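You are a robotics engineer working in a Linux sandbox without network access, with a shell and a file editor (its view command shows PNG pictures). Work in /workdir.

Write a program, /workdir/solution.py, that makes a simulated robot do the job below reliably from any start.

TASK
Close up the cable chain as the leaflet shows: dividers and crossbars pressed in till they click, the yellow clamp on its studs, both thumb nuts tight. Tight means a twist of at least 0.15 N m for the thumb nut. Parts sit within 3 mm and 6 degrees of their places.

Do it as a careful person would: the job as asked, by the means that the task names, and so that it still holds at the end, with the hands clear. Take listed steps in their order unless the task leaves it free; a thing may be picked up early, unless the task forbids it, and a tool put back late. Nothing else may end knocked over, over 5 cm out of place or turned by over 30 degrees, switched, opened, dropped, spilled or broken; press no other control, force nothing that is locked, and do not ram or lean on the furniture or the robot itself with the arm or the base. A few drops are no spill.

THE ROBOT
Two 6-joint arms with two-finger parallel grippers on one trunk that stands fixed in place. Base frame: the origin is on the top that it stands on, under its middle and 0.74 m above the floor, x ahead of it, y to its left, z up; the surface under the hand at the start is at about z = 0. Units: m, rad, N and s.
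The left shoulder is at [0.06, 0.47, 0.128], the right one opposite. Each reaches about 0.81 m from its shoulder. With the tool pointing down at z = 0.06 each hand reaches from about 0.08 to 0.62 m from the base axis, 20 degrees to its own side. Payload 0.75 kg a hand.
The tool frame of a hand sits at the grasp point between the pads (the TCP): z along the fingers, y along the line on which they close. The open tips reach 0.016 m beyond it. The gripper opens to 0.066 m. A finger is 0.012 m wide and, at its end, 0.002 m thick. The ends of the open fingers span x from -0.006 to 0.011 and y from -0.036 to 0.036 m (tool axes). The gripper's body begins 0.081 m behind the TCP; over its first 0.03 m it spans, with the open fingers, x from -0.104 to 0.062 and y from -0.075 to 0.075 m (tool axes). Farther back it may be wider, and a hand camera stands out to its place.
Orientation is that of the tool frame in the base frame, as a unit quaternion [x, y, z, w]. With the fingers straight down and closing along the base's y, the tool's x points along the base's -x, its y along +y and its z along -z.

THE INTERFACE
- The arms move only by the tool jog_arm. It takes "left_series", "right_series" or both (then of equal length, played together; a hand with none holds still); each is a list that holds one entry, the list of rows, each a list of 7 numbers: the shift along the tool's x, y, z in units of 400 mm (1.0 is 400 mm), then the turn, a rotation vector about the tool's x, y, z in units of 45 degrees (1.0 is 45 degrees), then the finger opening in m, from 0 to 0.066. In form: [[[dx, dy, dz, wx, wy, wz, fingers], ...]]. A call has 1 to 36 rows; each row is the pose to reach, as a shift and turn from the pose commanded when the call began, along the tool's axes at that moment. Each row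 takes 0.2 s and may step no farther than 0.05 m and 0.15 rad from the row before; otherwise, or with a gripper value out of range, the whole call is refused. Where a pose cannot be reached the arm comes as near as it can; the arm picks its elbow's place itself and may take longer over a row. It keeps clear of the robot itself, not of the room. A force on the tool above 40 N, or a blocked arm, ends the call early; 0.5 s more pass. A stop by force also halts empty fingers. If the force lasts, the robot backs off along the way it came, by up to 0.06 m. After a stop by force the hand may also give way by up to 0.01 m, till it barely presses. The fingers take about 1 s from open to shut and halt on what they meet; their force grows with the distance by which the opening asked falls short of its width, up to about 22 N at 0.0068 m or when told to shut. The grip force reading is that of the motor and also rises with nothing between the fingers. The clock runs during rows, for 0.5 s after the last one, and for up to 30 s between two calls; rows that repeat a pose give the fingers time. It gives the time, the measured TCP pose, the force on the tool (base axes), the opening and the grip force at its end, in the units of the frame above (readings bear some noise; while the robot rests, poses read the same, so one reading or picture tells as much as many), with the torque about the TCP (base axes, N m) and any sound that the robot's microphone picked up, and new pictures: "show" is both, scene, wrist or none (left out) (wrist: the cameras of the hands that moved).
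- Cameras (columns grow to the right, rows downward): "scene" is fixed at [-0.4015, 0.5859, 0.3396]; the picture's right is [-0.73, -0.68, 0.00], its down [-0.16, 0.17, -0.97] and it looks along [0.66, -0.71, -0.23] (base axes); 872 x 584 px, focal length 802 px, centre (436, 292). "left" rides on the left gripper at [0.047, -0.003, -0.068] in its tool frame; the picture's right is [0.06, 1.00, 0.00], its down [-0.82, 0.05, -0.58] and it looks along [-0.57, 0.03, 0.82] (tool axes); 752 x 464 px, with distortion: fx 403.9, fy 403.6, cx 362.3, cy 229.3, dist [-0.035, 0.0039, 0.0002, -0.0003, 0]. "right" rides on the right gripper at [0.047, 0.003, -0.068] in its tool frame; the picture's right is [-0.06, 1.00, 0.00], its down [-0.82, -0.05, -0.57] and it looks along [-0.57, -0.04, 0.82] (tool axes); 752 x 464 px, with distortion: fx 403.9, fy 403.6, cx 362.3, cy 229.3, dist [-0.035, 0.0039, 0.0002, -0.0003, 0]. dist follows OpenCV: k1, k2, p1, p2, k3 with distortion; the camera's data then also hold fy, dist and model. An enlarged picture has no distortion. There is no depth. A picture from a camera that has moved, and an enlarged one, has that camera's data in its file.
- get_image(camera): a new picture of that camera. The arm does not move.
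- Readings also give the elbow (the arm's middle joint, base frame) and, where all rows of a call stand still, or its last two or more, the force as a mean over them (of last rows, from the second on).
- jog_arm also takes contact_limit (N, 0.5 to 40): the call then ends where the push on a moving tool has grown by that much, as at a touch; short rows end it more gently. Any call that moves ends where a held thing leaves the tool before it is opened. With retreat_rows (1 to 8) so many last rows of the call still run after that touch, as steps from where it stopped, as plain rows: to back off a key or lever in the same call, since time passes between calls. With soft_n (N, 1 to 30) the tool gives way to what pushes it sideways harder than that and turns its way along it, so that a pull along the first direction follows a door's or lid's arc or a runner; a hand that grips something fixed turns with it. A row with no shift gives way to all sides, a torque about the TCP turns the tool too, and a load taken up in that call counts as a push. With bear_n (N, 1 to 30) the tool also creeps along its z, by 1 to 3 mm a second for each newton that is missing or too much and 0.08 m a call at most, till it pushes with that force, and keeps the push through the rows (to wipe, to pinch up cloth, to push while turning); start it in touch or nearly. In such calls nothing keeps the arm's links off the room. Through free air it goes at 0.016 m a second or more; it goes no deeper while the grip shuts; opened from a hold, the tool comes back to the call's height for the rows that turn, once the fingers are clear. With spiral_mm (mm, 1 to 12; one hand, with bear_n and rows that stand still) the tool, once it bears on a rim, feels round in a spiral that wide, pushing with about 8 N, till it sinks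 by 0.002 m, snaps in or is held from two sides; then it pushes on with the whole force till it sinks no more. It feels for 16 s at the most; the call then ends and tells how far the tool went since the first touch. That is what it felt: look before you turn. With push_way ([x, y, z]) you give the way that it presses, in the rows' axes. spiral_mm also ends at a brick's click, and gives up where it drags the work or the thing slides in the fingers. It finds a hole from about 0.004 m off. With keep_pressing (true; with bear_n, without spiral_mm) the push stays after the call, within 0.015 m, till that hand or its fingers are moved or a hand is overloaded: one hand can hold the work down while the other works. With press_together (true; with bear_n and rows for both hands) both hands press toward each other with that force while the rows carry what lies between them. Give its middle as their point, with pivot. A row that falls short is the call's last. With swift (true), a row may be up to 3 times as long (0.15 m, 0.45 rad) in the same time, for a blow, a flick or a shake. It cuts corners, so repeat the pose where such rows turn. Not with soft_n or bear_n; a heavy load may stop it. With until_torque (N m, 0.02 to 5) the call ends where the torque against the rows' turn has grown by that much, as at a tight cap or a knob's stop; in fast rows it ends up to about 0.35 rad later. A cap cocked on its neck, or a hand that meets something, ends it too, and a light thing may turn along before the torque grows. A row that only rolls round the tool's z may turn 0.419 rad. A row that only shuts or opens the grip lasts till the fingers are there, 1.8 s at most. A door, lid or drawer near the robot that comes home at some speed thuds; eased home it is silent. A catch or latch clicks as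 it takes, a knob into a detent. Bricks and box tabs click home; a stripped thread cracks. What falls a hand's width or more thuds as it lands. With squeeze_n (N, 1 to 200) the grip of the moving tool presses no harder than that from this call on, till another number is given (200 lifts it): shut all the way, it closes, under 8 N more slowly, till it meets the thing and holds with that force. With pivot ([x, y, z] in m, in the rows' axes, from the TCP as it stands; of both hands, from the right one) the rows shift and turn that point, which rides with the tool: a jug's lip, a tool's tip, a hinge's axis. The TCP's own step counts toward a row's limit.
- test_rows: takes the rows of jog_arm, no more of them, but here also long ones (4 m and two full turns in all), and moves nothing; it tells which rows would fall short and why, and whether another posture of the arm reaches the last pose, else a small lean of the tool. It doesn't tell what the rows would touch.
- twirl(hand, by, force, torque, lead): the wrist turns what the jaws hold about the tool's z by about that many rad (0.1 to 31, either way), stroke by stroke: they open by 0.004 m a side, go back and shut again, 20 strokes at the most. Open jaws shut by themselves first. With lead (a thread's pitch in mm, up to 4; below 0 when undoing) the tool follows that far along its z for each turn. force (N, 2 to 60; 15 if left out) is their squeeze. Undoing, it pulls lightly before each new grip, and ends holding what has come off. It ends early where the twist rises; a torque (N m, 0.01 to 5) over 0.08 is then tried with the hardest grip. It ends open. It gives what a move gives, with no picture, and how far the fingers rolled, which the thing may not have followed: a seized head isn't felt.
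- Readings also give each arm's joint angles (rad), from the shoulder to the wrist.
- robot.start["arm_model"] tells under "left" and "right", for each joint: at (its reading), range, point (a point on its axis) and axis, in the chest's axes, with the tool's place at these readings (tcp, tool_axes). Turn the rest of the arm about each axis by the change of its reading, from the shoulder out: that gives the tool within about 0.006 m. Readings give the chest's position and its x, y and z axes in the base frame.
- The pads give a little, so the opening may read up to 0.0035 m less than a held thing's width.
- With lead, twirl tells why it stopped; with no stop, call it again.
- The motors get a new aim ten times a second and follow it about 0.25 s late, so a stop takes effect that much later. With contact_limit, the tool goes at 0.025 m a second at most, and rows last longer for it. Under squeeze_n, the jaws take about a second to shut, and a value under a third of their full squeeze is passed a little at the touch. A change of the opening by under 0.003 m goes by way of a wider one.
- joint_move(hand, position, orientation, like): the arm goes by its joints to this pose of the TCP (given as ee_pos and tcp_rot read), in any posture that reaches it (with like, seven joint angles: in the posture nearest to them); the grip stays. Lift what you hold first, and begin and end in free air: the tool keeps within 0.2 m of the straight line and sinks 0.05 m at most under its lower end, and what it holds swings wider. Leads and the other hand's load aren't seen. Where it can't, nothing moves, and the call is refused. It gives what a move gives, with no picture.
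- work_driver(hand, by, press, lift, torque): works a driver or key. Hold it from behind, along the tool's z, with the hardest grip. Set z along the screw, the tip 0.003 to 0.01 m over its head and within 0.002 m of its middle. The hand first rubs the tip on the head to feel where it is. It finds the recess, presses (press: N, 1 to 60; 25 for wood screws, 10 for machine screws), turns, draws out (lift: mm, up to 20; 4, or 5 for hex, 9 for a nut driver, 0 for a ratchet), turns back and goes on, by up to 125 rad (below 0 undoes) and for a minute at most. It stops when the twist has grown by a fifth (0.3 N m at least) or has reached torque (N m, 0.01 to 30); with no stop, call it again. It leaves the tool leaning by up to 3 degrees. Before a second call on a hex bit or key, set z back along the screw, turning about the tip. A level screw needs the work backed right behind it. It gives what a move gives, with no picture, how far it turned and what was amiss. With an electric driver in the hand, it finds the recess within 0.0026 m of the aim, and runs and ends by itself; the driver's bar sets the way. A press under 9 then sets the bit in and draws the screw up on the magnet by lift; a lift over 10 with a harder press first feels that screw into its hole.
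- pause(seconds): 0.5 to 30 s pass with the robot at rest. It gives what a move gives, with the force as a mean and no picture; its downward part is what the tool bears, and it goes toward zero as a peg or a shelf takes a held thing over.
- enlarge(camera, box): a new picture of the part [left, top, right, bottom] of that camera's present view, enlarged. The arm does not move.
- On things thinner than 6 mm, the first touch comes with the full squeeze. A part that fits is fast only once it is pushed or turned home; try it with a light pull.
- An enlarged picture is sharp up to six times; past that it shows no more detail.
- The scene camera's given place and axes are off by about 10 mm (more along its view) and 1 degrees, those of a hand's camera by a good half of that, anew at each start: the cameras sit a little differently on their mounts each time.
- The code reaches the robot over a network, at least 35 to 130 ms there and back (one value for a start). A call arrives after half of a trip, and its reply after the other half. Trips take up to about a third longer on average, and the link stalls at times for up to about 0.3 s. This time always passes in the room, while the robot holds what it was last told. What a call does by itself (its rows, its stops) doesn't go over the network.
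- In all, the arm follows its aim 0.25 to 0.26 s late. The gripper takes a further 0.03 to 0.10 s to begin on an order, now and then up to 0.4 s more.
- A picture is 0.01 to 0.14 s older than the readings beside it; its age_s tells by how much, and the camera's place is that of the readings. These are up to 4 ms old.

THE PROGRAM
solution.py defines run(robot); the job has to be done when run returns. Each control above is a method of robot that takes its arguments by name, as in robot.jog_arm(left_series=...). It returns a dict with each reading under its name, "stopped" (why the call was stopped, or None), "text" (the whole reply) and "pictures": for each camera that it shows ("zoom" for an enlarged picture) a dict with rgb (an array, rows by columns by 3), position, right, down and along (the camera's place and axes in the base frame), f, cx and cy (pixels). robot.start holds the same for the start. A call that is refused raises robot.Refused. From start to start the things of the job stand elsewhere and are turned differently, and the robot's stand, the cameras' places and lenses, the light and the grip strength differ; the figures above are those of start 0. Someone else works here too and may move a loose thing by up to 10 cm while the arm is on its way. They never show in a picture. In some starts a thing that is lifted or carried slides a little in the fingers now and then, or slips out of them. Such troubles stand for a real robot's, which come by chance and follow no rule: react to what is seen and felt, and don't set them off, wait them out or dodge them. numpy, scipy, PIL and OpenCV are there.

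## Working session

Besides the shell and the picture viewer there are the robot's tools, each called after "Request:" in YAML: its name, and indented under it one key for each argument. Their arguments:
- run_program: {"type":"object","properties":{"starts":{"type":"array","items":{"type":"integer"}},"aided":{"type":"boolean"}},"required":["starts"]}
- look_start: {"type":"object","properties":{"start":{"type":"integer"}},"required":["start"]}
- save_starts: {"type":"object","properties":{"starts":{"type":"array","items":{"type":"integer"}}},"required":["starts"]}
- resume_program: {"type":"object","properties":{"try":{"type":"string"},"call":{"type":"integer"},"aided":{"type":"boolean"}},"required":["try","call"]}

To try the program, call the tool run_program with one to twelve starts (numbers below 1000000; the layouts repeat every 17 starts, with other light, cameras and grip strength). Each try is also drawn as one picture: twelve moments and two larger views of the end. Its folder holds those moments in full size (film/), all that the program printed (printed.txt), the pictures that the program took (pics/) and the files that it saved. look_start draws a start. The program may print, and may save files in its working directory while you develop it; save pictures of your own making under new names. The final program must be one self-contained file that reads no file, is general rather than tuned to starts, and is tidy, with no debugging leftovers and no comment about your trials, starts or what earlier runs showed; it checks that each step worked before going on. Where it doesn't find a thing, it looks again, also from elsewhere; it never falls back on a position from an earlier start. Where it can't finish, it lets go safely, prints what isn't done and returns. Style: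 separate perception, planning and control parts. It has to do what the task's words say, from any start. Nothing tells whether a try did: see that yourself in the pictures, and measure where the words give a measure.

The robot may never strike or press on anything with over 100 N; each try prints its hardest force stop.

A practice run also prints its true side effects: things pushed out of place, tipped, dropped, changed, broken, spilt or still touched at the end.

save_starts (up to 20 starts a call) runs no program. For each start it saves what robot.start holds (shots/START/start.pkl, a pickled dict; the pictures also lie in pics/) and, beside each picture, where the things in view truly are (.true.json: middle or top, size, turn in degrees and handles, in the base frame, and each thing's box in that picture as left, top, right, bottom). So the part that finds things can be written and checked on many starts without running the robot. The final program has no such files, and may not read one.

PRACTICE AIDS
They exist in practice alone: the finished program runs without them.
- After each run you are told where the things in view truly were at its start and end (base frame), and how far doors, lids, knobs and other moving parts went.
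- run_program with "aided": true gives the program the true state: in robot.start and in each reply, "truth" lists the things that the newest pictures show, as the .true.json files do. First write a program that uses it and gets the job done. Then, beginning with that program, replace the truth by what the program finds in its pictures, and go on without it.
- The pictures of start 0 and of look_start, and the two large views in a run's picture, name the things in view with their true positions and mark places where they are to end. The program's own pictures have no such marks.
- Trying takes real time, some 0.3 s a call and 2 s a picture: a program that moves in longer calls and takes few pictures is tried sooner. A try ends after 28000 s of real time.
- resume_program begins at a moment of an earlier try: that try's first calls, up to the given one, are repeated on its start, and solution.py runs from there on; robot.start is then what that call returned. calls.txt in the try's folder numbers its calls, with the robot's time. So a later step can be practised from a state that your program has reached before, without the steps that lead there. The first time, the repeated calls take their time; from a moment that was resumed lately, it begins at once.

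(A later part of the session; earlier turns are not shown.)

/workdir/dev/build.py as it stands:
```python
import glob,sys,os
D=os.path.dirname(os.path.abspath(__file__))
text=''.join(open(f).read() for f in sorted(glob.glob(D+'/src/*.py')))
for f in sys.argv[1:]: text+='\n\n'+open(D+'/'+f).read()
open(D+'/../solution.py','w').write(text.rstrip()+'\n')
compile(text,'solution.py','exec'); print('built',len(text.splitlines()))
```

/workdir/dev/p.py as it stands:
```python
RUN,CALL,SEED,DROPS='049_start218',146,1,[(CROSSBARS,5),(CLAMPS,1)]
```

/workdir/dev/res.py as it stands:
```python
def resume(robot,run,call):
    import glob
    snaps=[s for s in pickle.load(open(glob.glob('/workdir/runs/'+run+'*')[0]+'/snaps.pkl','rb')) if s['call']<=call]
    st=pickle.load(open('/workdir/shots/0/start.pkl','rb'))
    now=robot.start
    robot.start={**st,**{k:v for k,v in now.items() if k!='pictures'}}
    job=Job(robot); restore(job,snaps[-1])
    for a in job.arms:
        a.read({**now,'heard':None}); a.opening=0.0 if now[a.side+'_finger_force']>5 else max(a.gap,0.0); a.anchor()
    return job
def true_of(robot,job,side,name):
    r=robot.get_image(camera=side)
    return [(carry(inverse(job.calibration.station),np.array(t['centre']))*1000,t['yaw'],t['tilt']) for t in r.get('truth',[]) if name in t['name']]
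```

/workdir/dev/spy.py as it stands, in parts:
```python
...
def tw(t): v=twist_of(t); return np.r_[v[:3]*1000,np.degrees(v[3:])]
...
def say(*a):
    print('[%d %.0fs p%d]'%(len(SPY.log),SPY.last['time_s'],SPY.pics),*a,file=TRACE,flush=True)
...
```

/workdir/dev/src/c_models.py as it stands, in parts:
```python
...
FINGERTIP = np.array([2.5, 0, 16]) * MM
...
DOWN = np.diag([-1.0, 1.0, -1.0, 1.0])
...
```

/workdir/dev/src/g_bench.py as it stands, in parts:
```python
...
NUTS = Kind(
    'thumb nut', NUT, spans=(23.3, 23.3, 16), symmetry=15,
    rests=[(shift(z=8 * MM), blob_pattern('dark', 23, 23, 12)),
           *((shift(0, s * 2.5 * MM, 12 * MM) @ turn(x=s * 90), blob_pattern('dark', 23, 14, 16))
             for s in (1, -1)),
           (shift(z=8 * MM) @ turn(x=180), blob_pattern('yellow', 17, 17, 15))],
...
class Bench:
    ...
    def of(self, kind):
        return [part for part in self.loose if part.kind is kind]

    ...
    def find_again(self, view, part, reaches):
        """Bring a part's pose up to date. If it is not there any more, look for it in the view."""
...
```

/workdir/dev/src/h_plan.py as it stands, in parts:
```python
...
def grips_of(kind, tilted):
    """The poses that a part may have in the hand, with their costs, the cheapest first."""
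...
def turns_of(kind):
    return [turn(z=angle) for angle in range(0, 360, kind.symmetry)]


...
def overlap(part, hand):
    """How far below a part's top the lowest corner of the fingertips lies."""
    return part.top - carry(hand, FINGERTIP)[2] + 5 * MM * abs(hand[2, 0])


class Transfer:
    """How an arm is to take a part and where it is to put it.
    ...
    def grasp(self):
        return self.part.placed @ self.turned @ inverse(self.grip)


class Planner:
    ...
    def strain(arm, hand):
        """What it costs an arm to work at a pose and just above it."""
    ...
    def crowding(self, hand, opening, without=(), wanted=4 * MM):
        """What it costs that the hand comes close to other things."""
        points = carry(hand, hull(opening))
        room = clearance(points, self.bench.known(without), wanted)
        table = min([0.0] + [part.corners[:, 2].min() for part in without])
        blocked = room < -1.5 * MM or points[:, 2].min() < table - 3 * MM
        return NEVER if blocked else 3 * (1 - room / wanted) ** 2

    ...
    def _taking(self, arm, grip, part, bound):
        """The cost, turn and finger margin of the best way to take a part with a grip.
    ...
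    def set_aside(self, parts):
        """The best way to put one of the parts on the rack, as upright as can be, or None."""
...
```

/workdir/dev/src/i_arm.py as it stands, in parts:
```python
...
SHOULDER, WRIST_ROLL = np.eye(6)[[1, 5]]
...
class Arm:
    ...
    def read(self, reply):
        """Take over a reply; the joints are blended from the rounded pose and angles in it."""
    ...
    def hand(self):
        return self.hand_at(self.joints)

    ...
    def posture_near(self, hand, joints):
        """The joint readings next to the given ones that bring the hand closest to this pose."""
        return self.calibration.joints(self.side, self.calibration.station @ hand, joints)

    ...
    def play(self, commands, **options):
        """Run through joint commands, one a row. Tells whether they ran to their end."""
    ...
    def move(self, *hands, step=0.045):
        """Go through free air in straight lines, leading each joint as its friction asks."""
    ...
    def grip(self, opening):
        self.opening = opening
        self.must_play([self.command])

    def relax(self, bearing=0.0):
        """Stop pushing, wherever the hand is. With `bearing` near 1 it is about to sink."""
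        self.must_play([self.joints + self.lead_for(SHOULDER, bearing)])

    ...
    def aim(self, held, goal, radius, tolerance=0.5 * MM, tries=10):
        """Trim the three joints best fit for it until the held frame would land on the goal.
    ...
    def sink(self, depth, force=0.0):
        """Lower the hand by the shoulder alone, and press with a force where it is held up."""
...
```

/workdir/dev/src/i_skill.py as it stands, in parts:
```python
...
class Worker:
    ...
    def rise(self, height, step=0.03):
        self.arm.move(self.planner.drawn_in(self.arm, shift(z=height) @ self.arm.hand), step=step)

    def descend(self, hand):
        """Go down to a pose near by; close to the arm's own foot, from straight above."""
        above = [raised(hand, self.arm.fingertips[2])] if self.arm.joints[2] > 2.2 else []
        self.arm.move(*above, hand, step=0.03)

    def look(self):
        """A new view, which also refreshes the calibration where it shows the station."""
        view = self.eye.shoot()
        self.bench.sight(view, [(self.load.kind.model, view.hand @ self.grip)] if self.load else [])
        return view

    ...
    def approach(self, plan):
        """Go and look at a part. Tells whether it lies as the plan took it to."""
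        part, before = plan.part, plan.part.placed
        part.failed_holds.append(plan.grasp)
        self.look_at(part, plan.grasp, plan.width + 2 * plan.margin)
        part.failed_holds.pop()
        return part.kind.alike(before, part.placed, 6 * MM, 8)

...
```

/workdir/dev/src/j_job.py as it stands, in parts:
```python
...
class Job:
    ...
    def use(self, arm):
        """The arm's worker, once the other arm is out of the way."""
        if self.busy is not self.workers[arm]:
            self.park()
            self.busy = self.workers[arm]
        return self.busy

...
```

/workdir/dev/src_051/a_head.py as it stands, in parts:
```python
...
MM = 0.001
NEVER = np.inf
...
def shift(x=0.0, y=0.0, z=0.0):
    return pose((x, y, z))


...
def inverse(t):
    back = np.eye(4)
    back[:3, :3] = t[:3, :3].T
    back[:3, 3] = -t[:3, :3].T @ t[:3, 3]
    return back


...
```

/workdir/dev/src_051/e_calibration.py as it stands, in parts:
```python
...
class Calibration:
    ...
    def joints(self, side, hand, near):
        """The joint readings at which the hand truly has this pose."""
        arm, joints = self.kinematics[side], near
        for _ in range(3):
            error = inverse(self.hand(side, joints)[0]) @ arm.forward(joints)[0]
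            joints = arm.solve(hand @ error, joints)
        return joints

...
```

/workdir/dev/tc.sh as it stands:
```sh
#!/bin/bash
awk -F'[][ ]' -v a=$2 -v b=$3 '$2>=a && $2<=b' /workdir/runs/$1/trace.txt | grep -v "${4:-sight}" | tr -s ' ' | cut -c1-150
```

View /tmp/m.png

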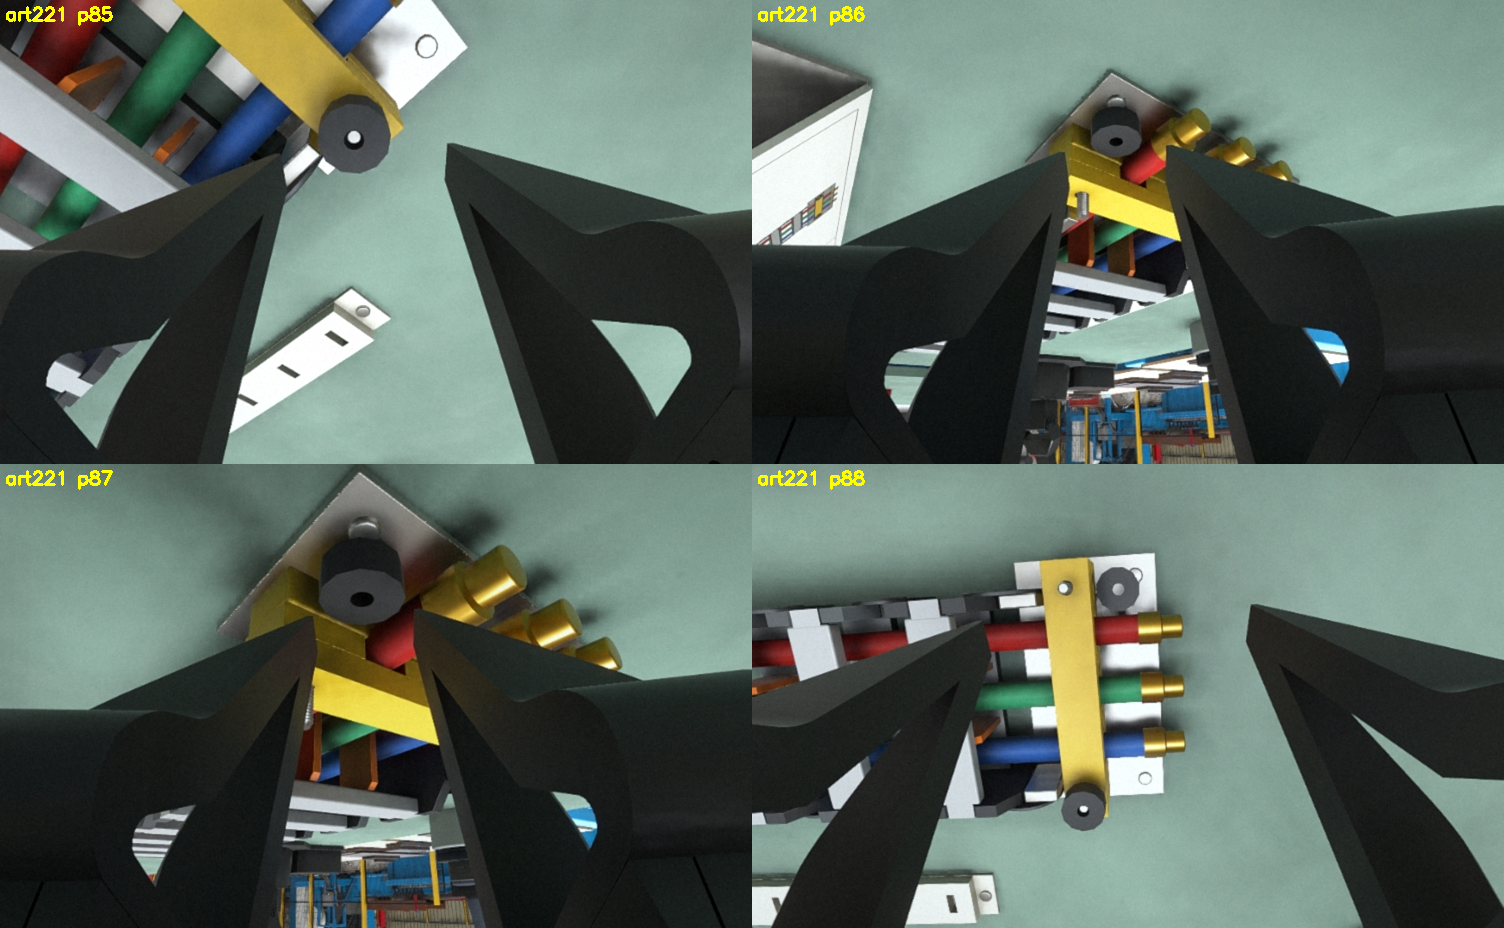

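```bash
cd /workdir/dev; grep -n "=====" /workdir/runs/046_start221/trace.txt | head -2; cat > x3.py <<'E'
def go(robot):
    job=resume(robot,'046_start221',CALL)
    nut=min(job.bench.of(NUTS),key=lambda p:np.linalg.norm(p.placed[:2,3]-(.056,-.24)))
    plan=job.planner.set_aside([nut])
    w=job.use(plan.arm); w.approach(plan); plan=job.planner.set_aside([nut]); a=w.arm
    def T(tag):
        r=robot.get_image(camera=a.side)
        t=[t for t in r.get('truth',[]) if 'nut' in t['name'] and t['centre'][1]<-.2]
        say('T',tag,'tips',a.fingertips*1000,'gap %.1f'%(a.gap*1000),'F',np.array(a.reply[a.side+'_wrist_force']),'twist %.2f'%a.twist,[(x['centre'],x['yaw'],x['tilt']) for x in t])
    span=overlap(nut,plan.grasp)
    w.descend(shift(z=span+.012)@plan.grasp); w.bench.find_again(w.look(),nut,(14,6,3))
    a.move(shift(z=span+4*MM)@plan.grasp,step=.03); tips=shift(*FINGERTIP)
    a.aim(tips,shift(z=span)@plan.grasp@tips,.012); a.sink((a.hand-plan.grasp)[2,3],2); a.sink((a.hand-plan.grasp)[2,3]); a.relax(.5)
    a.grip(0.); T('gripped'); say('closing',a.hand[:3,1],'x',a.hand[:3,0])
    h0=a.hand; c0=a.command.copy(); j0=a.joints.copy()
    def to(d,roll=0.,n=3):
        goal=a.posture_near(shift(*np.multiply(d,MM))@h0,j0)+c0-j0+WRIST_ROLL*roll
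        return a.play(np.linspace(a.command,goal,n+1)[1:])
    for r in (.2,-.2):
        to((0,0,0),r); T('roll %.2f'%r)
    to((0,0,0))
    y=h0[:3,1]*np.sign(h0[0,1])
    for d in (8,16,24):
        to(y*d); T('push %d'%d)
    to((0,0,0)); T('back')
E
echo "CALL=33" > p.py; sed -n 28,36p /workdir/runs/046_start221/calls.txt
```

```text
34:[29 63s p12] ===== divider [17. 90. 23.]
64:[56 105s p17] ===== divider [-17.  90.  23.]
28 57.8 s get_image
29 63.3 s jog_arm
30 78.5 s jog_arm
31 78.6 s get_image
32 79.9 s jog_arm
33 80.1 s get_image
34 81.6 s jog_arm
35 82.4 s jog_arm
36 83.3 s jog_arm
```

```bash
cd /workdir/dev; echo "CALL=29" > p.py; python3 build.py spy.py res.py x3.py p.py
```

```text
built 2576
```

Request:
resume_program:
  try: "046_start221"
  call: 29
  aided: true

```text
start 221: the program ran to its end; ended at 65 s after 2 calls; force stops 0; side effects: none; picture: runs/058_start221/film.png
truly, at the start (base frame, m): hose clamp middle [0.254, -0.441, 0.009], turned -126.0 degrees; hose divider middle [0.205, 0.085, 0.026], turned 0.0 degrees; hose divider middle [0.205, 0.041, 0.026], turned 0.0 degrees; hose divider middle [0.205, -0.003, 0.026], turned 0.0 degrees; hose divider middle [0.205, -0.047, 0.026], turned 0.0 degrees; hose divider middle [0.205, -0.091, 0.026], turned 0.0 degrees; hose divider middle [0.205, -0.135, 0.026], turned 0.0 degrees; crossbar middle [0.136, 0.229, 0.004], turned 34.0 degrees; crossbar middle [0.216, 0.307, 0.012], turned 2.0 degrees; crossbar middle [0.26, 0.23, 0.009], turned -2.0 degrees; crossbar middle [0.352, 0.308, 0.012], turned -1.0 degrees; crossbar middle [0.43, 0.242, 0.009], turned 2.0 degrees; thumb nut middle [0.453, -0.04, 0.008], turned 101.0 degrees; thumb nut middle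 [0.411, -0.265, 0.009], turned -167.0 degrees; cable chain leaflet middle [0.596, -0.009, 0.133], turned -87.0 degrees
truly, at the end (base frame, m): hose clamp middle [0.254, -0.441, 0.009], turned -126.0 degrees; hose divider middle [0.205, 0.085, 0.026], turned 0.0 degrees; hose divider middle [0.205, 0.041, 0.026], turned 0.0 degrees; hose divider middle [0.205, -0.003, 0.026], turned 0.0 degrees; hose divider middle [0.205, -0.047, 0.026], turned 0.0 degrees; hose divider middle [0.205, -0.091, 0.026], turned 0.0 degrees; hose divider middle [0.205, -0.135, 0.026], turned 0.0 degrees; crossbar middle [0.136, 0.229, 0.004], turned 34.0 degrees; crossbar middle [0.216, 0.307, 0.012], turned 2.0 degrees; crossbar middle [0.26, 0.23, 0.009], turned -2.0 degrees; crossbar middle [0.352, 0.308, 0.012], turned -1.0 degrees; crossbar middle [0.43, 0.242, 0.009], turned 2.0 degrees; thumb nut middle [0.453, -0.04, 0.008], turned 101.0 degrees; thumb nut middle [0.411, -0.265, 0.009], turned -167.0 degrees
CRASH AttributeError("'NoneType' object has no attribute 'arm'")
calls 2 pics 0 cpu 0
```

```bash
cd /workdir/dev; python3 - <<'E'
s=open('x3.py').read()
s=s.replace("""    plan=job.planner.set_aside([nut])
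    w=job.use(plan.arm); w.approach(plan); plan=job.planner.set_aside([nut]); a=w.arm
""","""    def mk():
        best=None
        for (c,grip),arm in itertools.product(grips_of(NUTS,False),job.arms):
            cost,turned,margin=job.planner._taking(arm,grip,nut,NEVER)
            if turned is not None and (best is None or 3*c+cost<best.cost): best=Transfer(3*c+cost,arm,nut,grip,turned,margin,None)
        return best
    plan=mk(); w=job.use(plan.arm); w.approach(plan); plan=mk(); a=w.arm; say('plan',plan.cost,plan.margin,tw(plan.grasp@DOWN))
""")
open('x3.py','w').write(s)
E
python3 build.py spy.py res.py x3.py p.py
```

```text
built 2581
```

Request:
resume_program:
  try: "046_start221"
  call: 29
  aided: true

```text
start 221: the program ran to its end; ended at 115 s after 29 calls; force stops 1, the hardest at 40 N; side effects: duct nut2 is still touched; picture: runs/059_start221/film.png
truly, at the start (base frame, m): hose clamp middle [0.254, -0.441, 0.009], turned -126.0 degrees; hose divider middle [0.205, 0.085, 0.026], turned 0.0 degrees; hose divider middle [0.205, 0.041, 0.026], turned 0.0 degrees; hose divider middle [0.205, -0.003, 0.026], turned 0.0 degrees; hose divider middle [0.205, -0.047, 0.026], turned 0.0 degrees; hose divider middle [0.205, -0.091, 0.026], turned 0.0 degrees; hose divider middle [0.205, -0.135, 0.026], turned 0.0 degrees; crossbar middle [0.136, 0.229, 0.004], turned 34.0 degrees; crossbar middle [0.216, 0.307, 0.012], turned 2.0 degrees; crossbar middle [0.26, 0.23, 0.009], turned -2.0 degrees; crossbar middle [0.352, 0.308, 0.012], turned -1.0 degrees; crossbar middle [0.43, 0.242, 0.009], turned 2.0 degrees; thumb nut middle [0.453, -0.04, 0.008], turned 101.0 degrees; thumb nut middle [0.411, -0.265, 0.009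], turned -167.0 degrees; cable chain leaflet middle [0.596, -0.009, 0.133], turned -87.0 degrees
truly, at the end (base frame, m): hose clamp middle [0.254, -0.441, 0.009], turned -126.0 degrees; hose divider middle [0.205, 0.085, 0.026], turned 0.0 degrees; hose divider middle [0.205, 0.041, 0.026], turned 0.0 degrees; hose divider middle [0.205, -0.003, 0.026], turned 0.0 degrees; hose divider middle [0.205, -0.047, 0.026], turned 0.0 degrees; hose divider middle [0.205, -0.091, 0.026], turned 0.0 degrees; hose divider middle [0.205, -0.135, 0.026], turned 0.0 degrees; crossbar middle [0.136, 0.229, 0.004], turned 34.0 degrees; crossbar middle [0.216, 0.307, 0.012], turned 2.0 degrees; crossbar middle [0.26, 0.23, 0.009], turned -2.0 degrees; crossbar middle [0.352, 0.308, 0.012], turned -1.0 degrees; crossbar middle [0.43, 0.242, 0.009], turned 2.0 degrees; thumb nut middle [0.453, -0.04, 0.008], turned 101.0 degrees; thumb nut middle [0.411, -0.265, 0.009], turned -167.0 degrees; cable chain leaflet middle [0.596, -0.009, 0.133], turned -87.0 degrees
calls 29 pics 9 cpu 28
```

```bash
cd /workdir/dev; ./tc.sh 059_start221 0 100 "sight\|NONE" | cut -c1-220; grep " T " /workdir/runs/059_start221/trace.txt | tr -s ' '
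```

```text
[2 65s p0] approach right cost 9.9 margin 1 final True part [ 56.4 -240.2 7.5] hold [-2.5 0. -2. ] OVERTURNED
[3 83s p0] move r off [0.8 0.2 1.2] bias [ 2. 0. -1. 0. 2. 0.]
[4 83s p1] fit thumb nut 0.83 88 at [ 56. -239.9 8.3] change [-0.4 0.3 0.8 -0.1 -0.4 3.7]
[4 83s p1] plan 9.921199491678976 0.001 [ 57.9 -242.1 22.5 11.8 -5.4 132.9]
[5 98s p1] move r off [-0. 0.2 -0. ] bias [ 2. 1. -2. -0. 3. 1.]
[6 98s p2] fit thumb nut 0.83 143 at [ 56.2 -240.2 8.5] change [ 0.1 -0.3 0.2 -0.4 -0. -0. ]
[7 99s p2] move r off [-0.3 0.5 0.4] bias [ 2. 1. -2. -0. 4. 1.]
[10 102s p2] aim 3 calls [-0. 0.4 0.1]
[11 103s p2] sink 15.2 2N tips [ 57.4 -241.9 11.6] F [-1.8 -2.1 11.1]
[12 104s p2] sink 5.1 0N tips [ 57.9 -241.9 10.5] F [-6.1 -3.8 6.7]
[15 106s p3] T gripped tips [ 57.8 -242. 10.6] gap 23.0 F [-3.2 -1.7 1.6] twist -0.07 [([0.411, -0.265, 0.009], -167.0, 0)]
[15 106s p3] closing [-0.7 -0.7 0. ] x [ 0.7 -0.7 -0.2]
[17 107s p4] T roll 0.20 tips [ 57.7 -242.9 10.6] gap 22.7 F [-4.4 -3.6 0.3] twist 0.12 [([0.411, -0.265, 0.009], -167.0, 0)]
[19 108s p5] T roll -0.20 tips [ 58.5 -242.1 10.7] gap 22.7 F [-1.7 0. 1.1] twist -0.10 [([0.411, -0.265, 0.009], -167.0, 0)]
[22 111s p6] T push 8 tips [ 58.4 -242.7 10.4] gap 23.0 F [-18.3 -11.7 3.3] twist 0.01 [([0.411, -0.265, 0.009], -167.0, 0)]
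[24 112s p7] T push 16 tips [ 58.4 -242.8 10. ] gap 23.0 F [-30.7 -19.5 10.3] twist -0.04 [([0.411, -0.265, 0.009], -167.0, 0)]
[25 113s p7] ! stopped in row 3 (right hand): the force on the tool passed its limit at 40 N (the reading None
[27 114s p8] T push 24 tips [ 58.3 -243. 9.9] gap 23.0 F [ 1.2 -1.4 0.9] twist -0.02 [([0.411, -0.265, 0.009], -167.0, 0)]
[29 115s p9] T back tips [ 58.3 -242.8 9.4] gap 23.0 F [5.8 0.1 8.5] twist 0.05 [([0.411, -0.265, 0.009], -167.0, 0)]
[15 106s p3] T gripped tips [ 57.8 -242. 10.6] gap 23.0 F [-3.2 -1.7 1.6] twist -0.07 [([0.411, -0.265, 0.009], -167.0, 0)]
[17 107s p4] T roll 0.20 tips [ 57.7 -242.9 10.6] gap 22.7 F [-4.4 -3.6 0.3] twist 0.12 [([0.411, -0.265, 0.009], -167.0, 0)]
[19 108s p5] T roll -0.20 tips [ 58.5 -242.1 10.7] gap 22.7 F [-1.7 0. 1.1] twist -0.10 [([0.411, -0.265, 0.009], -167.0, 0)]
[22 111s p6] T push 8 tips [ 58.4 -242.7 10.4] gap 23.0 F [-18.3 -11.7 3.3] twist 0.01 [([0.411, -0.265, 0.009], -167.0, 0)]
[24 112s p7] T push 16 tips [ 58.4 -242.8 10. ] gap 23.0 F [-30.7 -19.5 10.3] twist -0.04 [([0.411, -0.265, 0.009], -167.0, 0)]
[27 114s p8] T push 24 tips [ 58.3 -243. 9.9] gap 23.0 F [ 1.2 -1.4 0.9] twist -0.02 [([0.411, -0.265, 0.009], -167.0, 0)]
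[29 115s p9] T back tips [ 58.3 -242.8 9.4] gap 23.0 F [5.8 0.1 8.5] twist 0.05 [([0.411, -0.265, 0.009], -167.0, 0)]
```

```bash
cd /workdir/dev; python3 - <<'E'
s=open('x3.py').read()
s=s.replace("""            cost,turned,margin=job.planner._taking(arm,grip,nut,NEVER)
            if turned is not None and (best is None or 3*c+cost<best.cost): best=Transfer(3*c+cost,arm,nut,grip,turned,margin,None)
""","""          for turned in turns_of(NUTS):
            h=nut.placed@turned@inverse(grip)
            if h[0,1]*h[1,1]>-.3: continue
            cost=3*c+job.planner.strain(arm,h)+job.planner.crowding(h,.0253,[nut])
            if cost<NEVER and (best is None or cost<best.cost): best=Transfer(cost,arm,nut,grip,turned,MM,None)
""").replace("        for (c,grip),arm in itertools.product(grips_of(NUTS,False),job.arms):\n","        for (c,grip),arm in itertools.product(grips_of(NUTS,False),job.arms):\n")
s=s[:s.index("    for r in (.2,-.2):")]+"""    y=h0[:3,1]*np.sign(h0[0,1])
    for d in (6,12,18):
        to(y*d); T('push %d'%d)
    for r in (.35,-.35,.35,-.35):
        to(y*12,r)
    T('push+roll')
    for r in (.35,-.35,.35,-.35):
        to((0,0,12),r)
    T('pull+roll')
    to((0,0,0)); a.grip(.03); w.rise(.05); T('end')
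"""
open('x3.py','w').write(s)
E
python3 build.py spy.py res.py x3.py p.py
```

```text
built 2587
```

Request:
resume_program:
  try: "046_start221"
  call: 29
  aided: true

```text
start 221: the program ran to its end; ended at 65 s after 2 calls; force stops 0; side effects: none; picture: runs/060_start221/film.png
truly, at the start (base frame, m): hose clamp middle [0.254, -0.441, 0.009], turned -126.0 degrees; hose divider middle [0.205, 0.085, 0.026], turned 0.0 degrees; hose divider middle [0.205, 0.041, 0.026], turned 0.0 degrees; hose divider middle [0.205, -0.003, 0.026], turned 0.0 degrees; hose divider middle [0.205, -0.047, 0.026], turned 0.0 degrees; hose divider middle [0.205, -0.091, 0.026], turned 0.0 degrees; hose divider middle [0.205, -0.135, 0.026], turned 0.0 degrees; crossbar middle [0.136, 0.229, 0.004], turned 34.0 degrees; crossbar middle [0.216, 0.307, 0.012], turned 2.0 degrees; crossbar middle [0.26, 0.23, 0.009], turned -2.0 degrees; crossbar middle [0.352, 0.308, 0.012], turned -1.0 degrees; crossbar middle [0.43, 0.242, 0.009], turned 2.0 degrees; thumb nut middle [0.453, -0.04, 0.008], turned 101.0 degrees; thumb nut middle [0.411, -0.265, 0.009], turned -167.0 degrees; cable chain leaflet middle [0.596, -0.009, 0.133], turned -87.0 degrees
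truly, at the end (base frame, m): hose clamp middle [0.254, -0.441, 0.009], turned -126.0 degrees; hose divider middle [0.205, 0.085, 0.026], turned 0.0 degrees; hose divider middle [0.205, 0.041, 0.026], turned 0.0 degrees; hose divider middle [0.205, -0.003, 0.026], turned 0.0 degrees; hose divider middle [0.205, -0.047, 0.026], turned 0.0 degrees; hose divider middle [0.205, -0.091, 0.026], turned 0.0 degrees; hose divider middle [0.205, -0.135, 0.026], turned 0.0 degrees; crossbar middle [0.136, 0.229, 0.004], turned 34.0 degrees; crossbar middle [0.216, 0.307, 0.012], turned 2.0 degrees; crossbar middle [0.26, 0.23, 0.009], turned -2.0 degrees; crossbar middle [0.352, 0.308, 0.012], turned -1.0 degrees; crossbar middle [0.43, 0.242, 0.009], turned 2.0 degrees; thumb nut middle [0.453, -0.04, 0.008], turned 101.0 degrees; thumb nut middle [0.411, -0.265, 0.009], turned -167.0 degrees
CRASH AttributeError("'NoneType' object has no attribute 'arm'")
calls 2 pics 0 cpu 5
```

```bash
cd /workdir/dev; cat /workdir/runs/060_start221/trace.txt | grep -v "sight\|move" | tr -s ' ' | cut -c1-200
```

```text
[2 65s p0] Traceback (most recent call last):
 File "solution.py", line 2524, in run
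 try: (globals().get('go') or _run)(robot)
 ~~~~~~~~~~~~~~~~~~~~~~~~~~~~~^^^^^^^
 File "solution.py", line 2561, in go
 plan=mk(); w=job.use(plan.arm); w.approach(plan); plan=mk(); a=w.arm; say('plan',plan.cost,plan.margin,tw(plan.grasp@DOWN))
 ^^^^^^^^
AttributeError: 'NoneType' object has no attribute 'arm'
```

```bash
cd /workdir/dev; python3 - <<'E'
s=open('x3.py').read()
s=s.replace("h[0,1]*h[1,1]>-.3","h[0,1]*h[1,1]<.3")
s=s[:s.index("    y=h0[:3,1]*np.sign")]+"""    y=h0[:3,1]*np.sign(h0[0,1])
    for d in (7,14):
        to(-y*d); T('push %d'%-d)
    to((0,0,0))
    for r in (.4,-.4,.4,-.4):
        to((0,0,0),r); say('  twist %.2f j %.2f'%(a.twist,a.joints[5]-j0[5]))
    T('roll')
    for r in (.3,-.3):
        to((4,-4,0),r)
    T('out+roll')
    for r in (.3,-.3,.3,-.3):
        to((0,0,12),r); say('  twist %.2f j %.2f'%(a.twist,a.joints[5]-j0[5]),a.fingertips*1000,np.array(a.reply[a.side+'_wrist_force']))
    T('pull+roll')
    a.grip(.03); w.rise(.05); T('end')
"""
open('x3.py','w').write(s)
E
python3 build.py spy.py res.py x3.py p.py
```

```text
built 2591
```

Request:
resume_program:
  try: "046_start221"
  call: 29
  aided: true

```text
start 221: the program ran to its end; ended at 107 s after 36 calls; force stops 0; side effects: none; picture: runs/061_start221/film.png
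truly, at the start (base frame, m): hose clamp middle [0.254, -0.441, 0.009], turned -126.0 degrees; hose divider middle [0.205, 0.085, 0.026], turned 0.0 degrees; hose divider middle [0.205, 0.041, 0.026], turned 0.0 degrees; hose divider middle [0.205, -0.003, 0.026], turned 0.0 degrees; hose divider middle [0.205, -0.047, 0.026], turned 0.0 degrees; hose divider middle [0.205, -0.091, 0.026], turned 0.0 degrees; hose divider middle [0.205, -0.135, 0.026], turned 0.0 degrees; crossbar middle [0.136, 0.229, 0.004], turned 34.0 degrees; crossbar middle [0.216, 0.307, 0.012], turned 2.0 degrees; crossbar middle [0.26, 0.23, 0.009], turned -2.0 degrees; crossbar middle [0.352, 0.308, 0.012], turned -1.0 degrees; crossbar middle [0.43, 0.242, 0.009], turned 2.0 degrees; thumb nut middle [0.453, -0.04, 0.008], turned 101.0 degrees; thumb nut middle [0.411, -0.265, 0.009], turned -167.0 degrees; cable chain leaflet middle [0.596, -0.009, 0.133], turned -87.0 degrees
truly, at the end (base frame, m): hose clamp middle [0.254, -0.441, 0.009], turned -126.0 degrees; hose divider middle [0.205, 0.085, 0.026], turned 0.0 degrees; hose divider middle [0.205, 0.041, 0.026], turned 0.0 degrees; hose divider middle [0.205, -0.003, 0.026], turned 0.0 degrees; hose divider middle [0.205, -0.047, 0.026], turned 0.0 degrees; hose divider middle [0.205, -0.091, 0.026], turned 0.0 degrees; hose divider middle [0.205, -0.135, 0.026], turned 0.0 degrees; crossbar middle [0.136, 0.229, 0.004], turned 34.0 degrees; crossbar middle [0.216, 0.307, 0.012], turned 2.0 degrees; crossbar middle [0.26, 0.23, 0.009], turned -2.0 degrees; crossbar middle [0.352, 0.308, 0.012], turned -1.0 degrees; crossbar middle [0.43, 0.242, 0.009], turned 2.0 degrees; thumb nut middle [0.453, -0.04, 0.008], turned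 101.0 degrees; thumb nut middle [0.411, -0.265, 0.009], turned -167.0 degrees; cable chain leaflet middle [0.596, -0.009, 0.133], turned -87.0 degrees
calls 36 pics 9 cpu 9
```

```bash
cd /workdir/dev; cat /workdir/runs/061_start221/trace.txt | grep -v "sight\|move" | tr -s ' ' | cut -c1-200
```

```text
[2 65s p0] approach right cost 7.3 margin 1 final True part [ 56.4 -240.2 7.5] hold [-2.5 0. -2. ] OVERTURNED
[4 74s p1] fit thumb nut 0.86 93 at [ 55.9 -239.9 8.1] change [-0.5 0.4 0.5 -0. -0.3 3. ]
[4 74s p1] plan 9.163144374867054 0.001 [ 57.8 -242.1 26.2 11.9 -5.5 132.2]
[6 78s p2] fit thumb nut 0.83 140 at [ 56.2 -240.2 8.7] change [ 0.3 -0.4 0.6 -0.3 -0.2 0.3]
[9 82s p2] aim 2 calls [ 0.1 0. -0.1]
[10 83s p2] sink 11.7 2N tips [ 57.6 -242. 12.3] F [-3.4 -2.7 5.3]
[11 84s p2] sink 1.6 0N tips [ 57.8 -242. 11.5] F [-7. -3.4 3.6]
[14 86s p3] T gripped tips [ 57.9 -242. 11.4] gap 23.0 F [-4.2 -2.6 3.4] twist -0.04 [([0.411, -0.265, 0.009], -167.0, 0)]
[14 86s p3] closing [-0.7 -0.7 0. ] x [ 0.7 -0.7 -0.2]
[16 87s p4] T push -7 tips [ 57.9 -242.1 11.3] gap 23.0 F [14. 8.1 3.4] twist -0.00 [([0.411, -0.265, 0.009], -167.0, 0)]
[18 88s p5] T push -14 tips [ 57.8 -242. 11.2] gap 23.0 F [26.7 15.7 0.3] twist 0.01 [([0.411, -0.265, 0.009], -167.0, 0)]
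[20 91s p5] twist 0.28 j 0.37
[21 92s p5] twist -0.18 j -0.39
[22 93s p5] ! stopped in row 3 (right hand): the held thing left the tool; the commanded pose is now the None
[23 94s p5] twist -0.05 j 0.32
[24 96s p5] twist 0.03 j -0.39
[25 96s p6] T roll tips [ 68.5 -253.4 11.5] gap 0.0 F [ 3.6 -8.4 -1.4] twist 0.03 [([0.411, -0.265, 0.009], -167.0, 0)]
[28 99s p7] T out+roll tips [ 66.6 -254.1 12.4] gap 0.0 F [ 1.4 -6.2 0.5] twist 0.05 [([0.411, -0.265, 0.009], -167.0, 0)]
[29 101s p7] twist -0.06 j 0.30 [ 62.2 -257. 13.2] [ 3.4 -10. -5.2]
[30 102s p7] twist -0.00 j -0.28 [ 63.8 -255.6 14.5] [ 8.6 -6.9 -2.7]
[31 103s p7] twist -0.00 j 0.30 [ 62.6 -256.6 14.7] [ 9.4 -7. -1.9]
[32 104s p7] twist -0.04 j -0.28 [ 63.6 -255.6 14.9] [ 4.3 -9.3 -3.2]
[33 104s p8] T pull+roll tips [ 63.6 -255.6 14.9] gap 0.0 F [ 4.3 -9.3 -3.2] twist -0.04 [([0.411, -0.265, 0.009], -167.0, 0)]
[36 107s p9] T end tips [ 58.7 -243.2 64.4] gap 30.1 F [-1.3 -0.1 -5. ] twist 0.01 [([0.411, -0.265, 0.009], -167.0, 0)]
```

```bash
cd /workdir/dev; cat src/d_vision.py | sed -n 1,140p; cat src/f_find.py | sed -n 1,130p
```

```text
# ======================================================================================
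# Perception: cameras, ray casting and fitting models to pictures
# ======================================================================================

PALETTE = np.log(np.array(list(COLOURS.values()), float) + 12)
LUMINANCE = np.ones(3) / 3
SHADOWLESS = np.eye(3) - 0.5 * LUMINANCE    # halves what lightness adds to a colour's logarithm


class Picture:
    """One picture with its lens and the pose that its camera is said to have."""

    def __init__(self, data):
        self.rgb = np.asarray(data['rgb']).astype(np.float32)
        self.height, self.width = self.rgb.shape[:2]
        self.focal = np.array([data['f'], data.get('fy', data['f'])], float)
        self.centre = np.array([data['cx'], data['cy']], float) - 0.5
        self.k1, self.k2, self.p1, self.p2, self.k3 = data.get('dist', np.zeros(5))
        axes = np.column_stack([data['right'], data['down'], data['along']])
        self.stated = pose(data['position'], Rotation.from_matrix(axes).as_rotvec())
        self.soft = cv2.GaussianBlur(self.rgb, (0, 0), 0.7)

    def _distort(self, xy):
        x, y = xy[..., 0], xy[..., 1]
        r2 = np.minimum(x * x + y * y, 2.5)
        radial = 1 + r2 * (self.k1 + r2 * (self.k2 + r2 * self.k3))
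        return np.stack([x * radial + 2 * self.p1 * x * y + self.p2 * (r2 + 2 * x * x),
                         y * radial + 2 * self.p2 * x * y + self.p1 * (r2 + 2 * y * y)], -1)

    def project(self, points):
        xy = points[..., :2] / np.maximum(points[..., 2:], 0.005)
        return self._distort(xy) * self.focal + self.centre

    def rays(self, pixels):
        """Directions with unit depth through the given pixels."""
        seen = (np.asarray(pixels, float) - self.centre) / self.focal
        xy = seen.copy()
        for _ in range(4):
            xy += seen - self._distort(xy)
        return np.concatenate([xy, np.ones_like(xy[..., :1])], -1)

    def holds(self, pixels, margin=0):
        return np.all((pixels >= margin)
                      & (pixels <= np.array([self.width, self.height]) - 1 - margin), -1)

    def colours(self, pixels, image=None):
        """Interpolated colours at an array (n, m, 2) of pixel positions."""
        return cv2.remap(self.soft if image is None else image, pixels.astype(np.float32), None,
                         cv2.INTER_LINEAR, borderMode=cv2.BORDER_REPLICATE)


class Hits:
    """What rays meet first among things, given as pairs of model and pose in the camera frame.

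    `ground` is a pose in the camera frame whose x-y plane is the table top.
    """

    def __init__(self, rays, things, ground):
        up = ground[:3, 2]
        slope = rays @ up
        self.depth = np.where(slope < -1e-3, ground[:3, 3] @ up / np.minimum(slope, -1e-3), 9.0)
        self.material = np.full(len(rays), MATERIAL['table'])
        self.normal = np.tile(up, (len(rays), 1))
        self.thing = np.full(len(rays), -1)
        self.solid = np.full(len(rays), -1)
        for index, (model, placed) in enumerate(things):
            self._cast(rays, index, model, placed)
        self.upward = self.normal @ up

    def _cast(self, rays, index, model, placed):
        eye = inverse(placed)[:3, 3]
        corners = carry(placed, model.corners)
        flat = corners[:, :2] / np.maximum(corners[:, 2:], 1e-4)
        lows = np.minimum.reduceat(flat, model.first_corner)
        highs = np.maximum.reduceat(flat, model.first_corner)
        farthest = np.maximum.reduceat(corners[:, 2], model.first_corner)
        x, y = rays[:, 0].copy(), rays[:, 1].copy()
        local = rays @ placed[:3, :3]
        for k, solid in enumerate(model.solids):
            if farthest[k] < 0.005:
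                continue
            near = np.flatnonzero((x >= lows[k, 0]) & (x <= highs[k, 0])
                                  & (y >= lows[k, 1]) & (y <= highs[k, 1]))
            if not len(near):
                continue
            slope = local[near] @ solid.normals.T
            slope[np.abs(slope) < 1e-12] = 1e-12
            reach = (solid.offsets - solid.normals @ eye) / slope
            entries = np.where(slope < 0, reach, -np.inf)
            entry = entries.max(1)
            hit = ((entry < np.where(slope > 0, reach, np.inf).min(1)) & (entry > 0)
                   & (entry < self.depth[near]))
            near = near[hit]
            self.depth[near] = entry[hit]
            self.material[near] = solid.material
            self.normal[near] = solid.normals[entries[hit].argmax(1)] @ placed[:3, :3].T
            self.thing[near], self.solid[near] = index, k

    def expected(self):
        """Logarithm of the colour to expect: faces are darker the less they face the ceiling."""
        return PALETTE[self.material] + 0.55 * (np.clip(self.upward, 0, 1)[:, None] - 1)


class Outline:
    """Points on the visible edges of one thing, with the colours to expect on their two sides."""

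    def __init__(self, picture, things, ground, which=0, spacing=5.0, clear=2.0):
        model, placed = things[which]
        edge, along = self._spread(picture, model, placed, spacing)
        direction = model.ends[edge, 1] - model.ends[edge, 0]
        points = model.ends[edge, 0] + along[:, None] * direction
        seen = carry(placed, points)
        pixels = picture.project(seen)
        tangent = unit(picture.project(carry(placed, points + 1e-4 * unit(direction))) - pixels)
        normals = tangent[:, ::-1] * [1, -1]
        offsets = np.array([-clear, -0.3, 0.3, clear])
        hits = Hits(picture.rays(pixels + offsets[:, None, None] * normals).reshape(-1, 3),
                    things, ground)
        material, depth = hits.material.reshape(4, -1), hits.depth.reshape(4, -1)
        colour = hits.expected().reshape(4, -1, 3)
        own = ((hits.thing.reshape(4, -1) == which)
               & (hits.solid.reshape(4, -1) == model.owner[edge]))
        keep = ((own[1] | own[2]) & (np.minimum(depth[1], depth[2]) > seen[:, 2] - 3 * MM)
                & (material[0] == material[1]) & (material[2] == material[3])
                & (np.abs(colour[0] - colour[1]).max(1) < 0.25)
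                & (np.abs(colour[2] - colour[3]).max(1) < 0.25)
                & (np.linalg.norm(np.exp(colour[1]) - np.exp(colour[2]), axis=1) > 17)
                & np.all(material != MATERIAL['unknown'], 0))
        for side in (1, 2):
            keep &= own[side] | (material[side] != MATERIAL['finger'])
        self.edge, self.along = edge[keep], along[keep]
        self.points, self.normals = points[keep], normals[keep]
        self.colours = colour[1:3, keep]
        self.crease = (own[1] & own[2])[keep]

    @staticmethod
    def _spread(picture, model, placed, spacing):
        """Edge numbers and fractions along them for points about `spacing` pixels apart."""
        eye = inverse(placed)[:3, 3]
        facing = np.einsum('esk,ek->es', model.side_normals, eye - model.ends[:, 0]) > 0


# ======================================================================================
# Perception: the hand cameras, and finding things by their colours
# ======================================================================================

# A colour's warmth, greenness and lightness, taken from its logarithm and counted from the
# table's, hardly depend on light and camera. A tone is a range for each of the three.
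TONE_AXES = np.array([[1, 0, -1], [-0.5, 1, -0.5], LUMINANCE]).T
TONES = {
    'table': ((-0.12, 0.1), (-0.05, 0.08), (-0.7, 0.4)),
    'grey': ((-0.05, 0.12), (-0.22, -0.06), (0.05, 1.0)),
    'dark': ((-0.06, 0.14), (-0.22, -0.06), (-1.6, -0.12)),
    'yellow': ((0.45, 3.0), (0.07, 1.0), (-0.9, 1.0)),
    'orange': ((0.65, 3.0), (-0.33, 0.05), (-1.0, 0.3)),
    'red': ((0.6, 3.0), (-1.5, -0.35), (-1.4, 0.3)),
    'green': ((-1.0, -0.15), (0.2, 1.0), (-1.0, 0.4)),
    'blue': ((-2.0, -0.45), (-0.4, 0.05), (-1.2, 0.3)),
}

# A chart is a view of the table from straight above, with rows along x and columns along y.
CELL = 2.5 * MM
CHART = np.stack(np.meshgrid(np.arange(-0.5, 0.7, CELL), np.arange(-0.7, 0.7, CELL),
                             indexing='ij'), -1)


def has_tone(colours, tone, margin=0.0):
    low, high = np.transpose(TONES[tone])
    return cv2.inRange(colours, low - margin, high + margin) > 0


class Pattern:
    """How a thing looks from above: rectangles (mm) that should or should not have a tone.

    Each patch is a tone, a weight and its rectangles. A perfect match scores 1.
    """

    def __init__(self, height, yaws, patches):
        self.height, self.yaws, self.patches = height * MM, yaws, patches
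        self.tones = {tone for tone, _, _ in patches}
        farthest = max(np.hypot(*np.abs(area).max(1)) for _, _, areas in patches for area in areas)
        self.radius = int(np.ceil(farthest * MM / CELL))

    def stencils(self, yaw):
        steps = np.arange(-self.radius, self.radius + 1) * CELL / MM
        x, y = np.moveaxis(np.stack(np.meshgrid(steps, steps, indexing='ij'), -1)
                           @ turn(z=yaw)[:2, :2], -1, 0)
        stencils = {tone: np.zeros(x.shape, np.float32) for tone in self.tones}
        for tone, weight, areas in self.patches:
            inside = np.any([(x >= xs[0]) & (x <= xs[1]) & (y >= ys[0]) & (y <= ys[1])
                             for xs, ys in areas], 0)
            stencils[tone] += weight * inside / inside.sum()
        return stencils

    def search(self, charts, least, most=8):
        """Scores and poses on the table of the best matches in charts of each tone."""
        rows, columns = np.nonzero(np.any([chart != 0 for chart in charts.values()], 0))
        if not len(rows):
            return []
        window = np.s_[rows.min():rows.max() + 1, columns.min():columns.max() + 1]
        scores = np.array([sum(cv2.filter2D(charts[tone][window], -1, stencil,
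                                            borderType=cv2.BORDER_CONSTANT)
                               for tone, stencil in self.stencils(yaw).items())
                           for yaw in self.yaws])
        best, places, matches = scores.max(0), CHART[window], []
        while best.max() > least and len(matches) < most:
            cell = np.unravel_index(best.argmax(), best.shape)
            placed = shift(*places[cell]) @ turn(z=self.yaws[scores[:, cell[0], cell[1]].argmax()])
            matches.append((best[cell], placed))
            offsets = np.abs((places - places[cell]) @ placed[:2, :2])
            best[np.all(offsets < (0.018, self.radius * CELL), -1)] = -1
        return matches


def blob_pattern(tone, width, length, height):
    """The pattern of a plain rectangle that stands out from what is around it."""
    x, y, yaws = width / 2, length / 2, range(-90, 90, 10) if width != length else [0]
    rim = [((s * (x + 9) - 3, s * (x + 9) + 3), (-y, y)) for s in (-1, 1)]
    ends = [((-x, x), (s * (y + 9) - 4, s * (y + 9) + 4)) for s in (-1, 1)]
    return Pattern(height, yaws, [(tone, 0.65, [((2 - x, x - 2), (2 - y, y - 2))]),
                                  (tone, -0.25, rim), (tone, -0.1, ends)])


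HOSES = (('blue', -34), ('green', 0), ('red', 34))
STATION_PATTERN = Pattern(20, range(-30, 31, 2), [
    *((tone, 0.2, [(around(x, 12), (-250, 200))]) for tone, x in HOSES),
    *((tone, -0.07, [(around(x, 12), y) for y in ((-310, -255), (205, 260))]) for tone, x in HOSES),
    ('yellow', 0.19, [(around(x, 12), y) for _, x in HOSES for y in ((-272, -252), (202, 222))])])
LEAFLET_PATTERN = Pattern(0, range(-20, 21, 2), [
    ('table', 0.35, [((-20, -2), (-210, 210))]), ('table', -0.45, [((2, 40), (-208, 208))]),
    ('table', 0.2, [((0, 60), y) for y in ((-240, -213), (213, 240))])])


ORIENTATIONS = Rotation.random(2500, random_state=0).as_matrix()
BEARINGS = np.array([turn(z=yaw)[:2, 0] for yaw in range(0, 360, 20)])
BLURRED_RIM = 0.004


def poses_filling(rays, model):
    """Poses in the camera frame at which a model's outline about fills a bundle of rays.

    There is one for each orientation, and those that fill it best come first.
    """
    sight = unit(rays.mean(0))
    across = np.linalg.svd(sight[None])[2][1:]
    ways = BEARINGS @ across
    extents = (rays @ ways.T / (rays @ sight)[:, None]).max(0) + BLURRED_RIM
    reaches = (ways @ ORIENTATIONS @ model.corners.T).max(2)
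    terms = np.c_[-BEARINGS, extents]
    places = reaches @ np.linalg.pinv(terms).T
    misfits = np.linalg.norm(reaches - places @ terms.T, axis=1) / places[:, 2]
    for k in np.argsort(misfits):
        placed = shift(*places[k] @ np.vstack([across, sight]))
        placed[:3, :3] = ORIENTATIONS[k]
        yield placed


class Eye:
    """A hand's camera. `mount` is the hand's pose in the camera frame."""

    def __init__(self, arm):
        self.arm = arm
        stated = Picture(arm.robot.start['pictures'][arm.side]).stated
        self.mount = inverse(stated) @ arm.kinematics.forward(arm.joints)[0]

    def shoot(self):
        side = self.arm.side
        return View(self, Picture(self.arm.robot.get_image(camera=side)['pictures'][side]))

    def find_mount(self, views):
```

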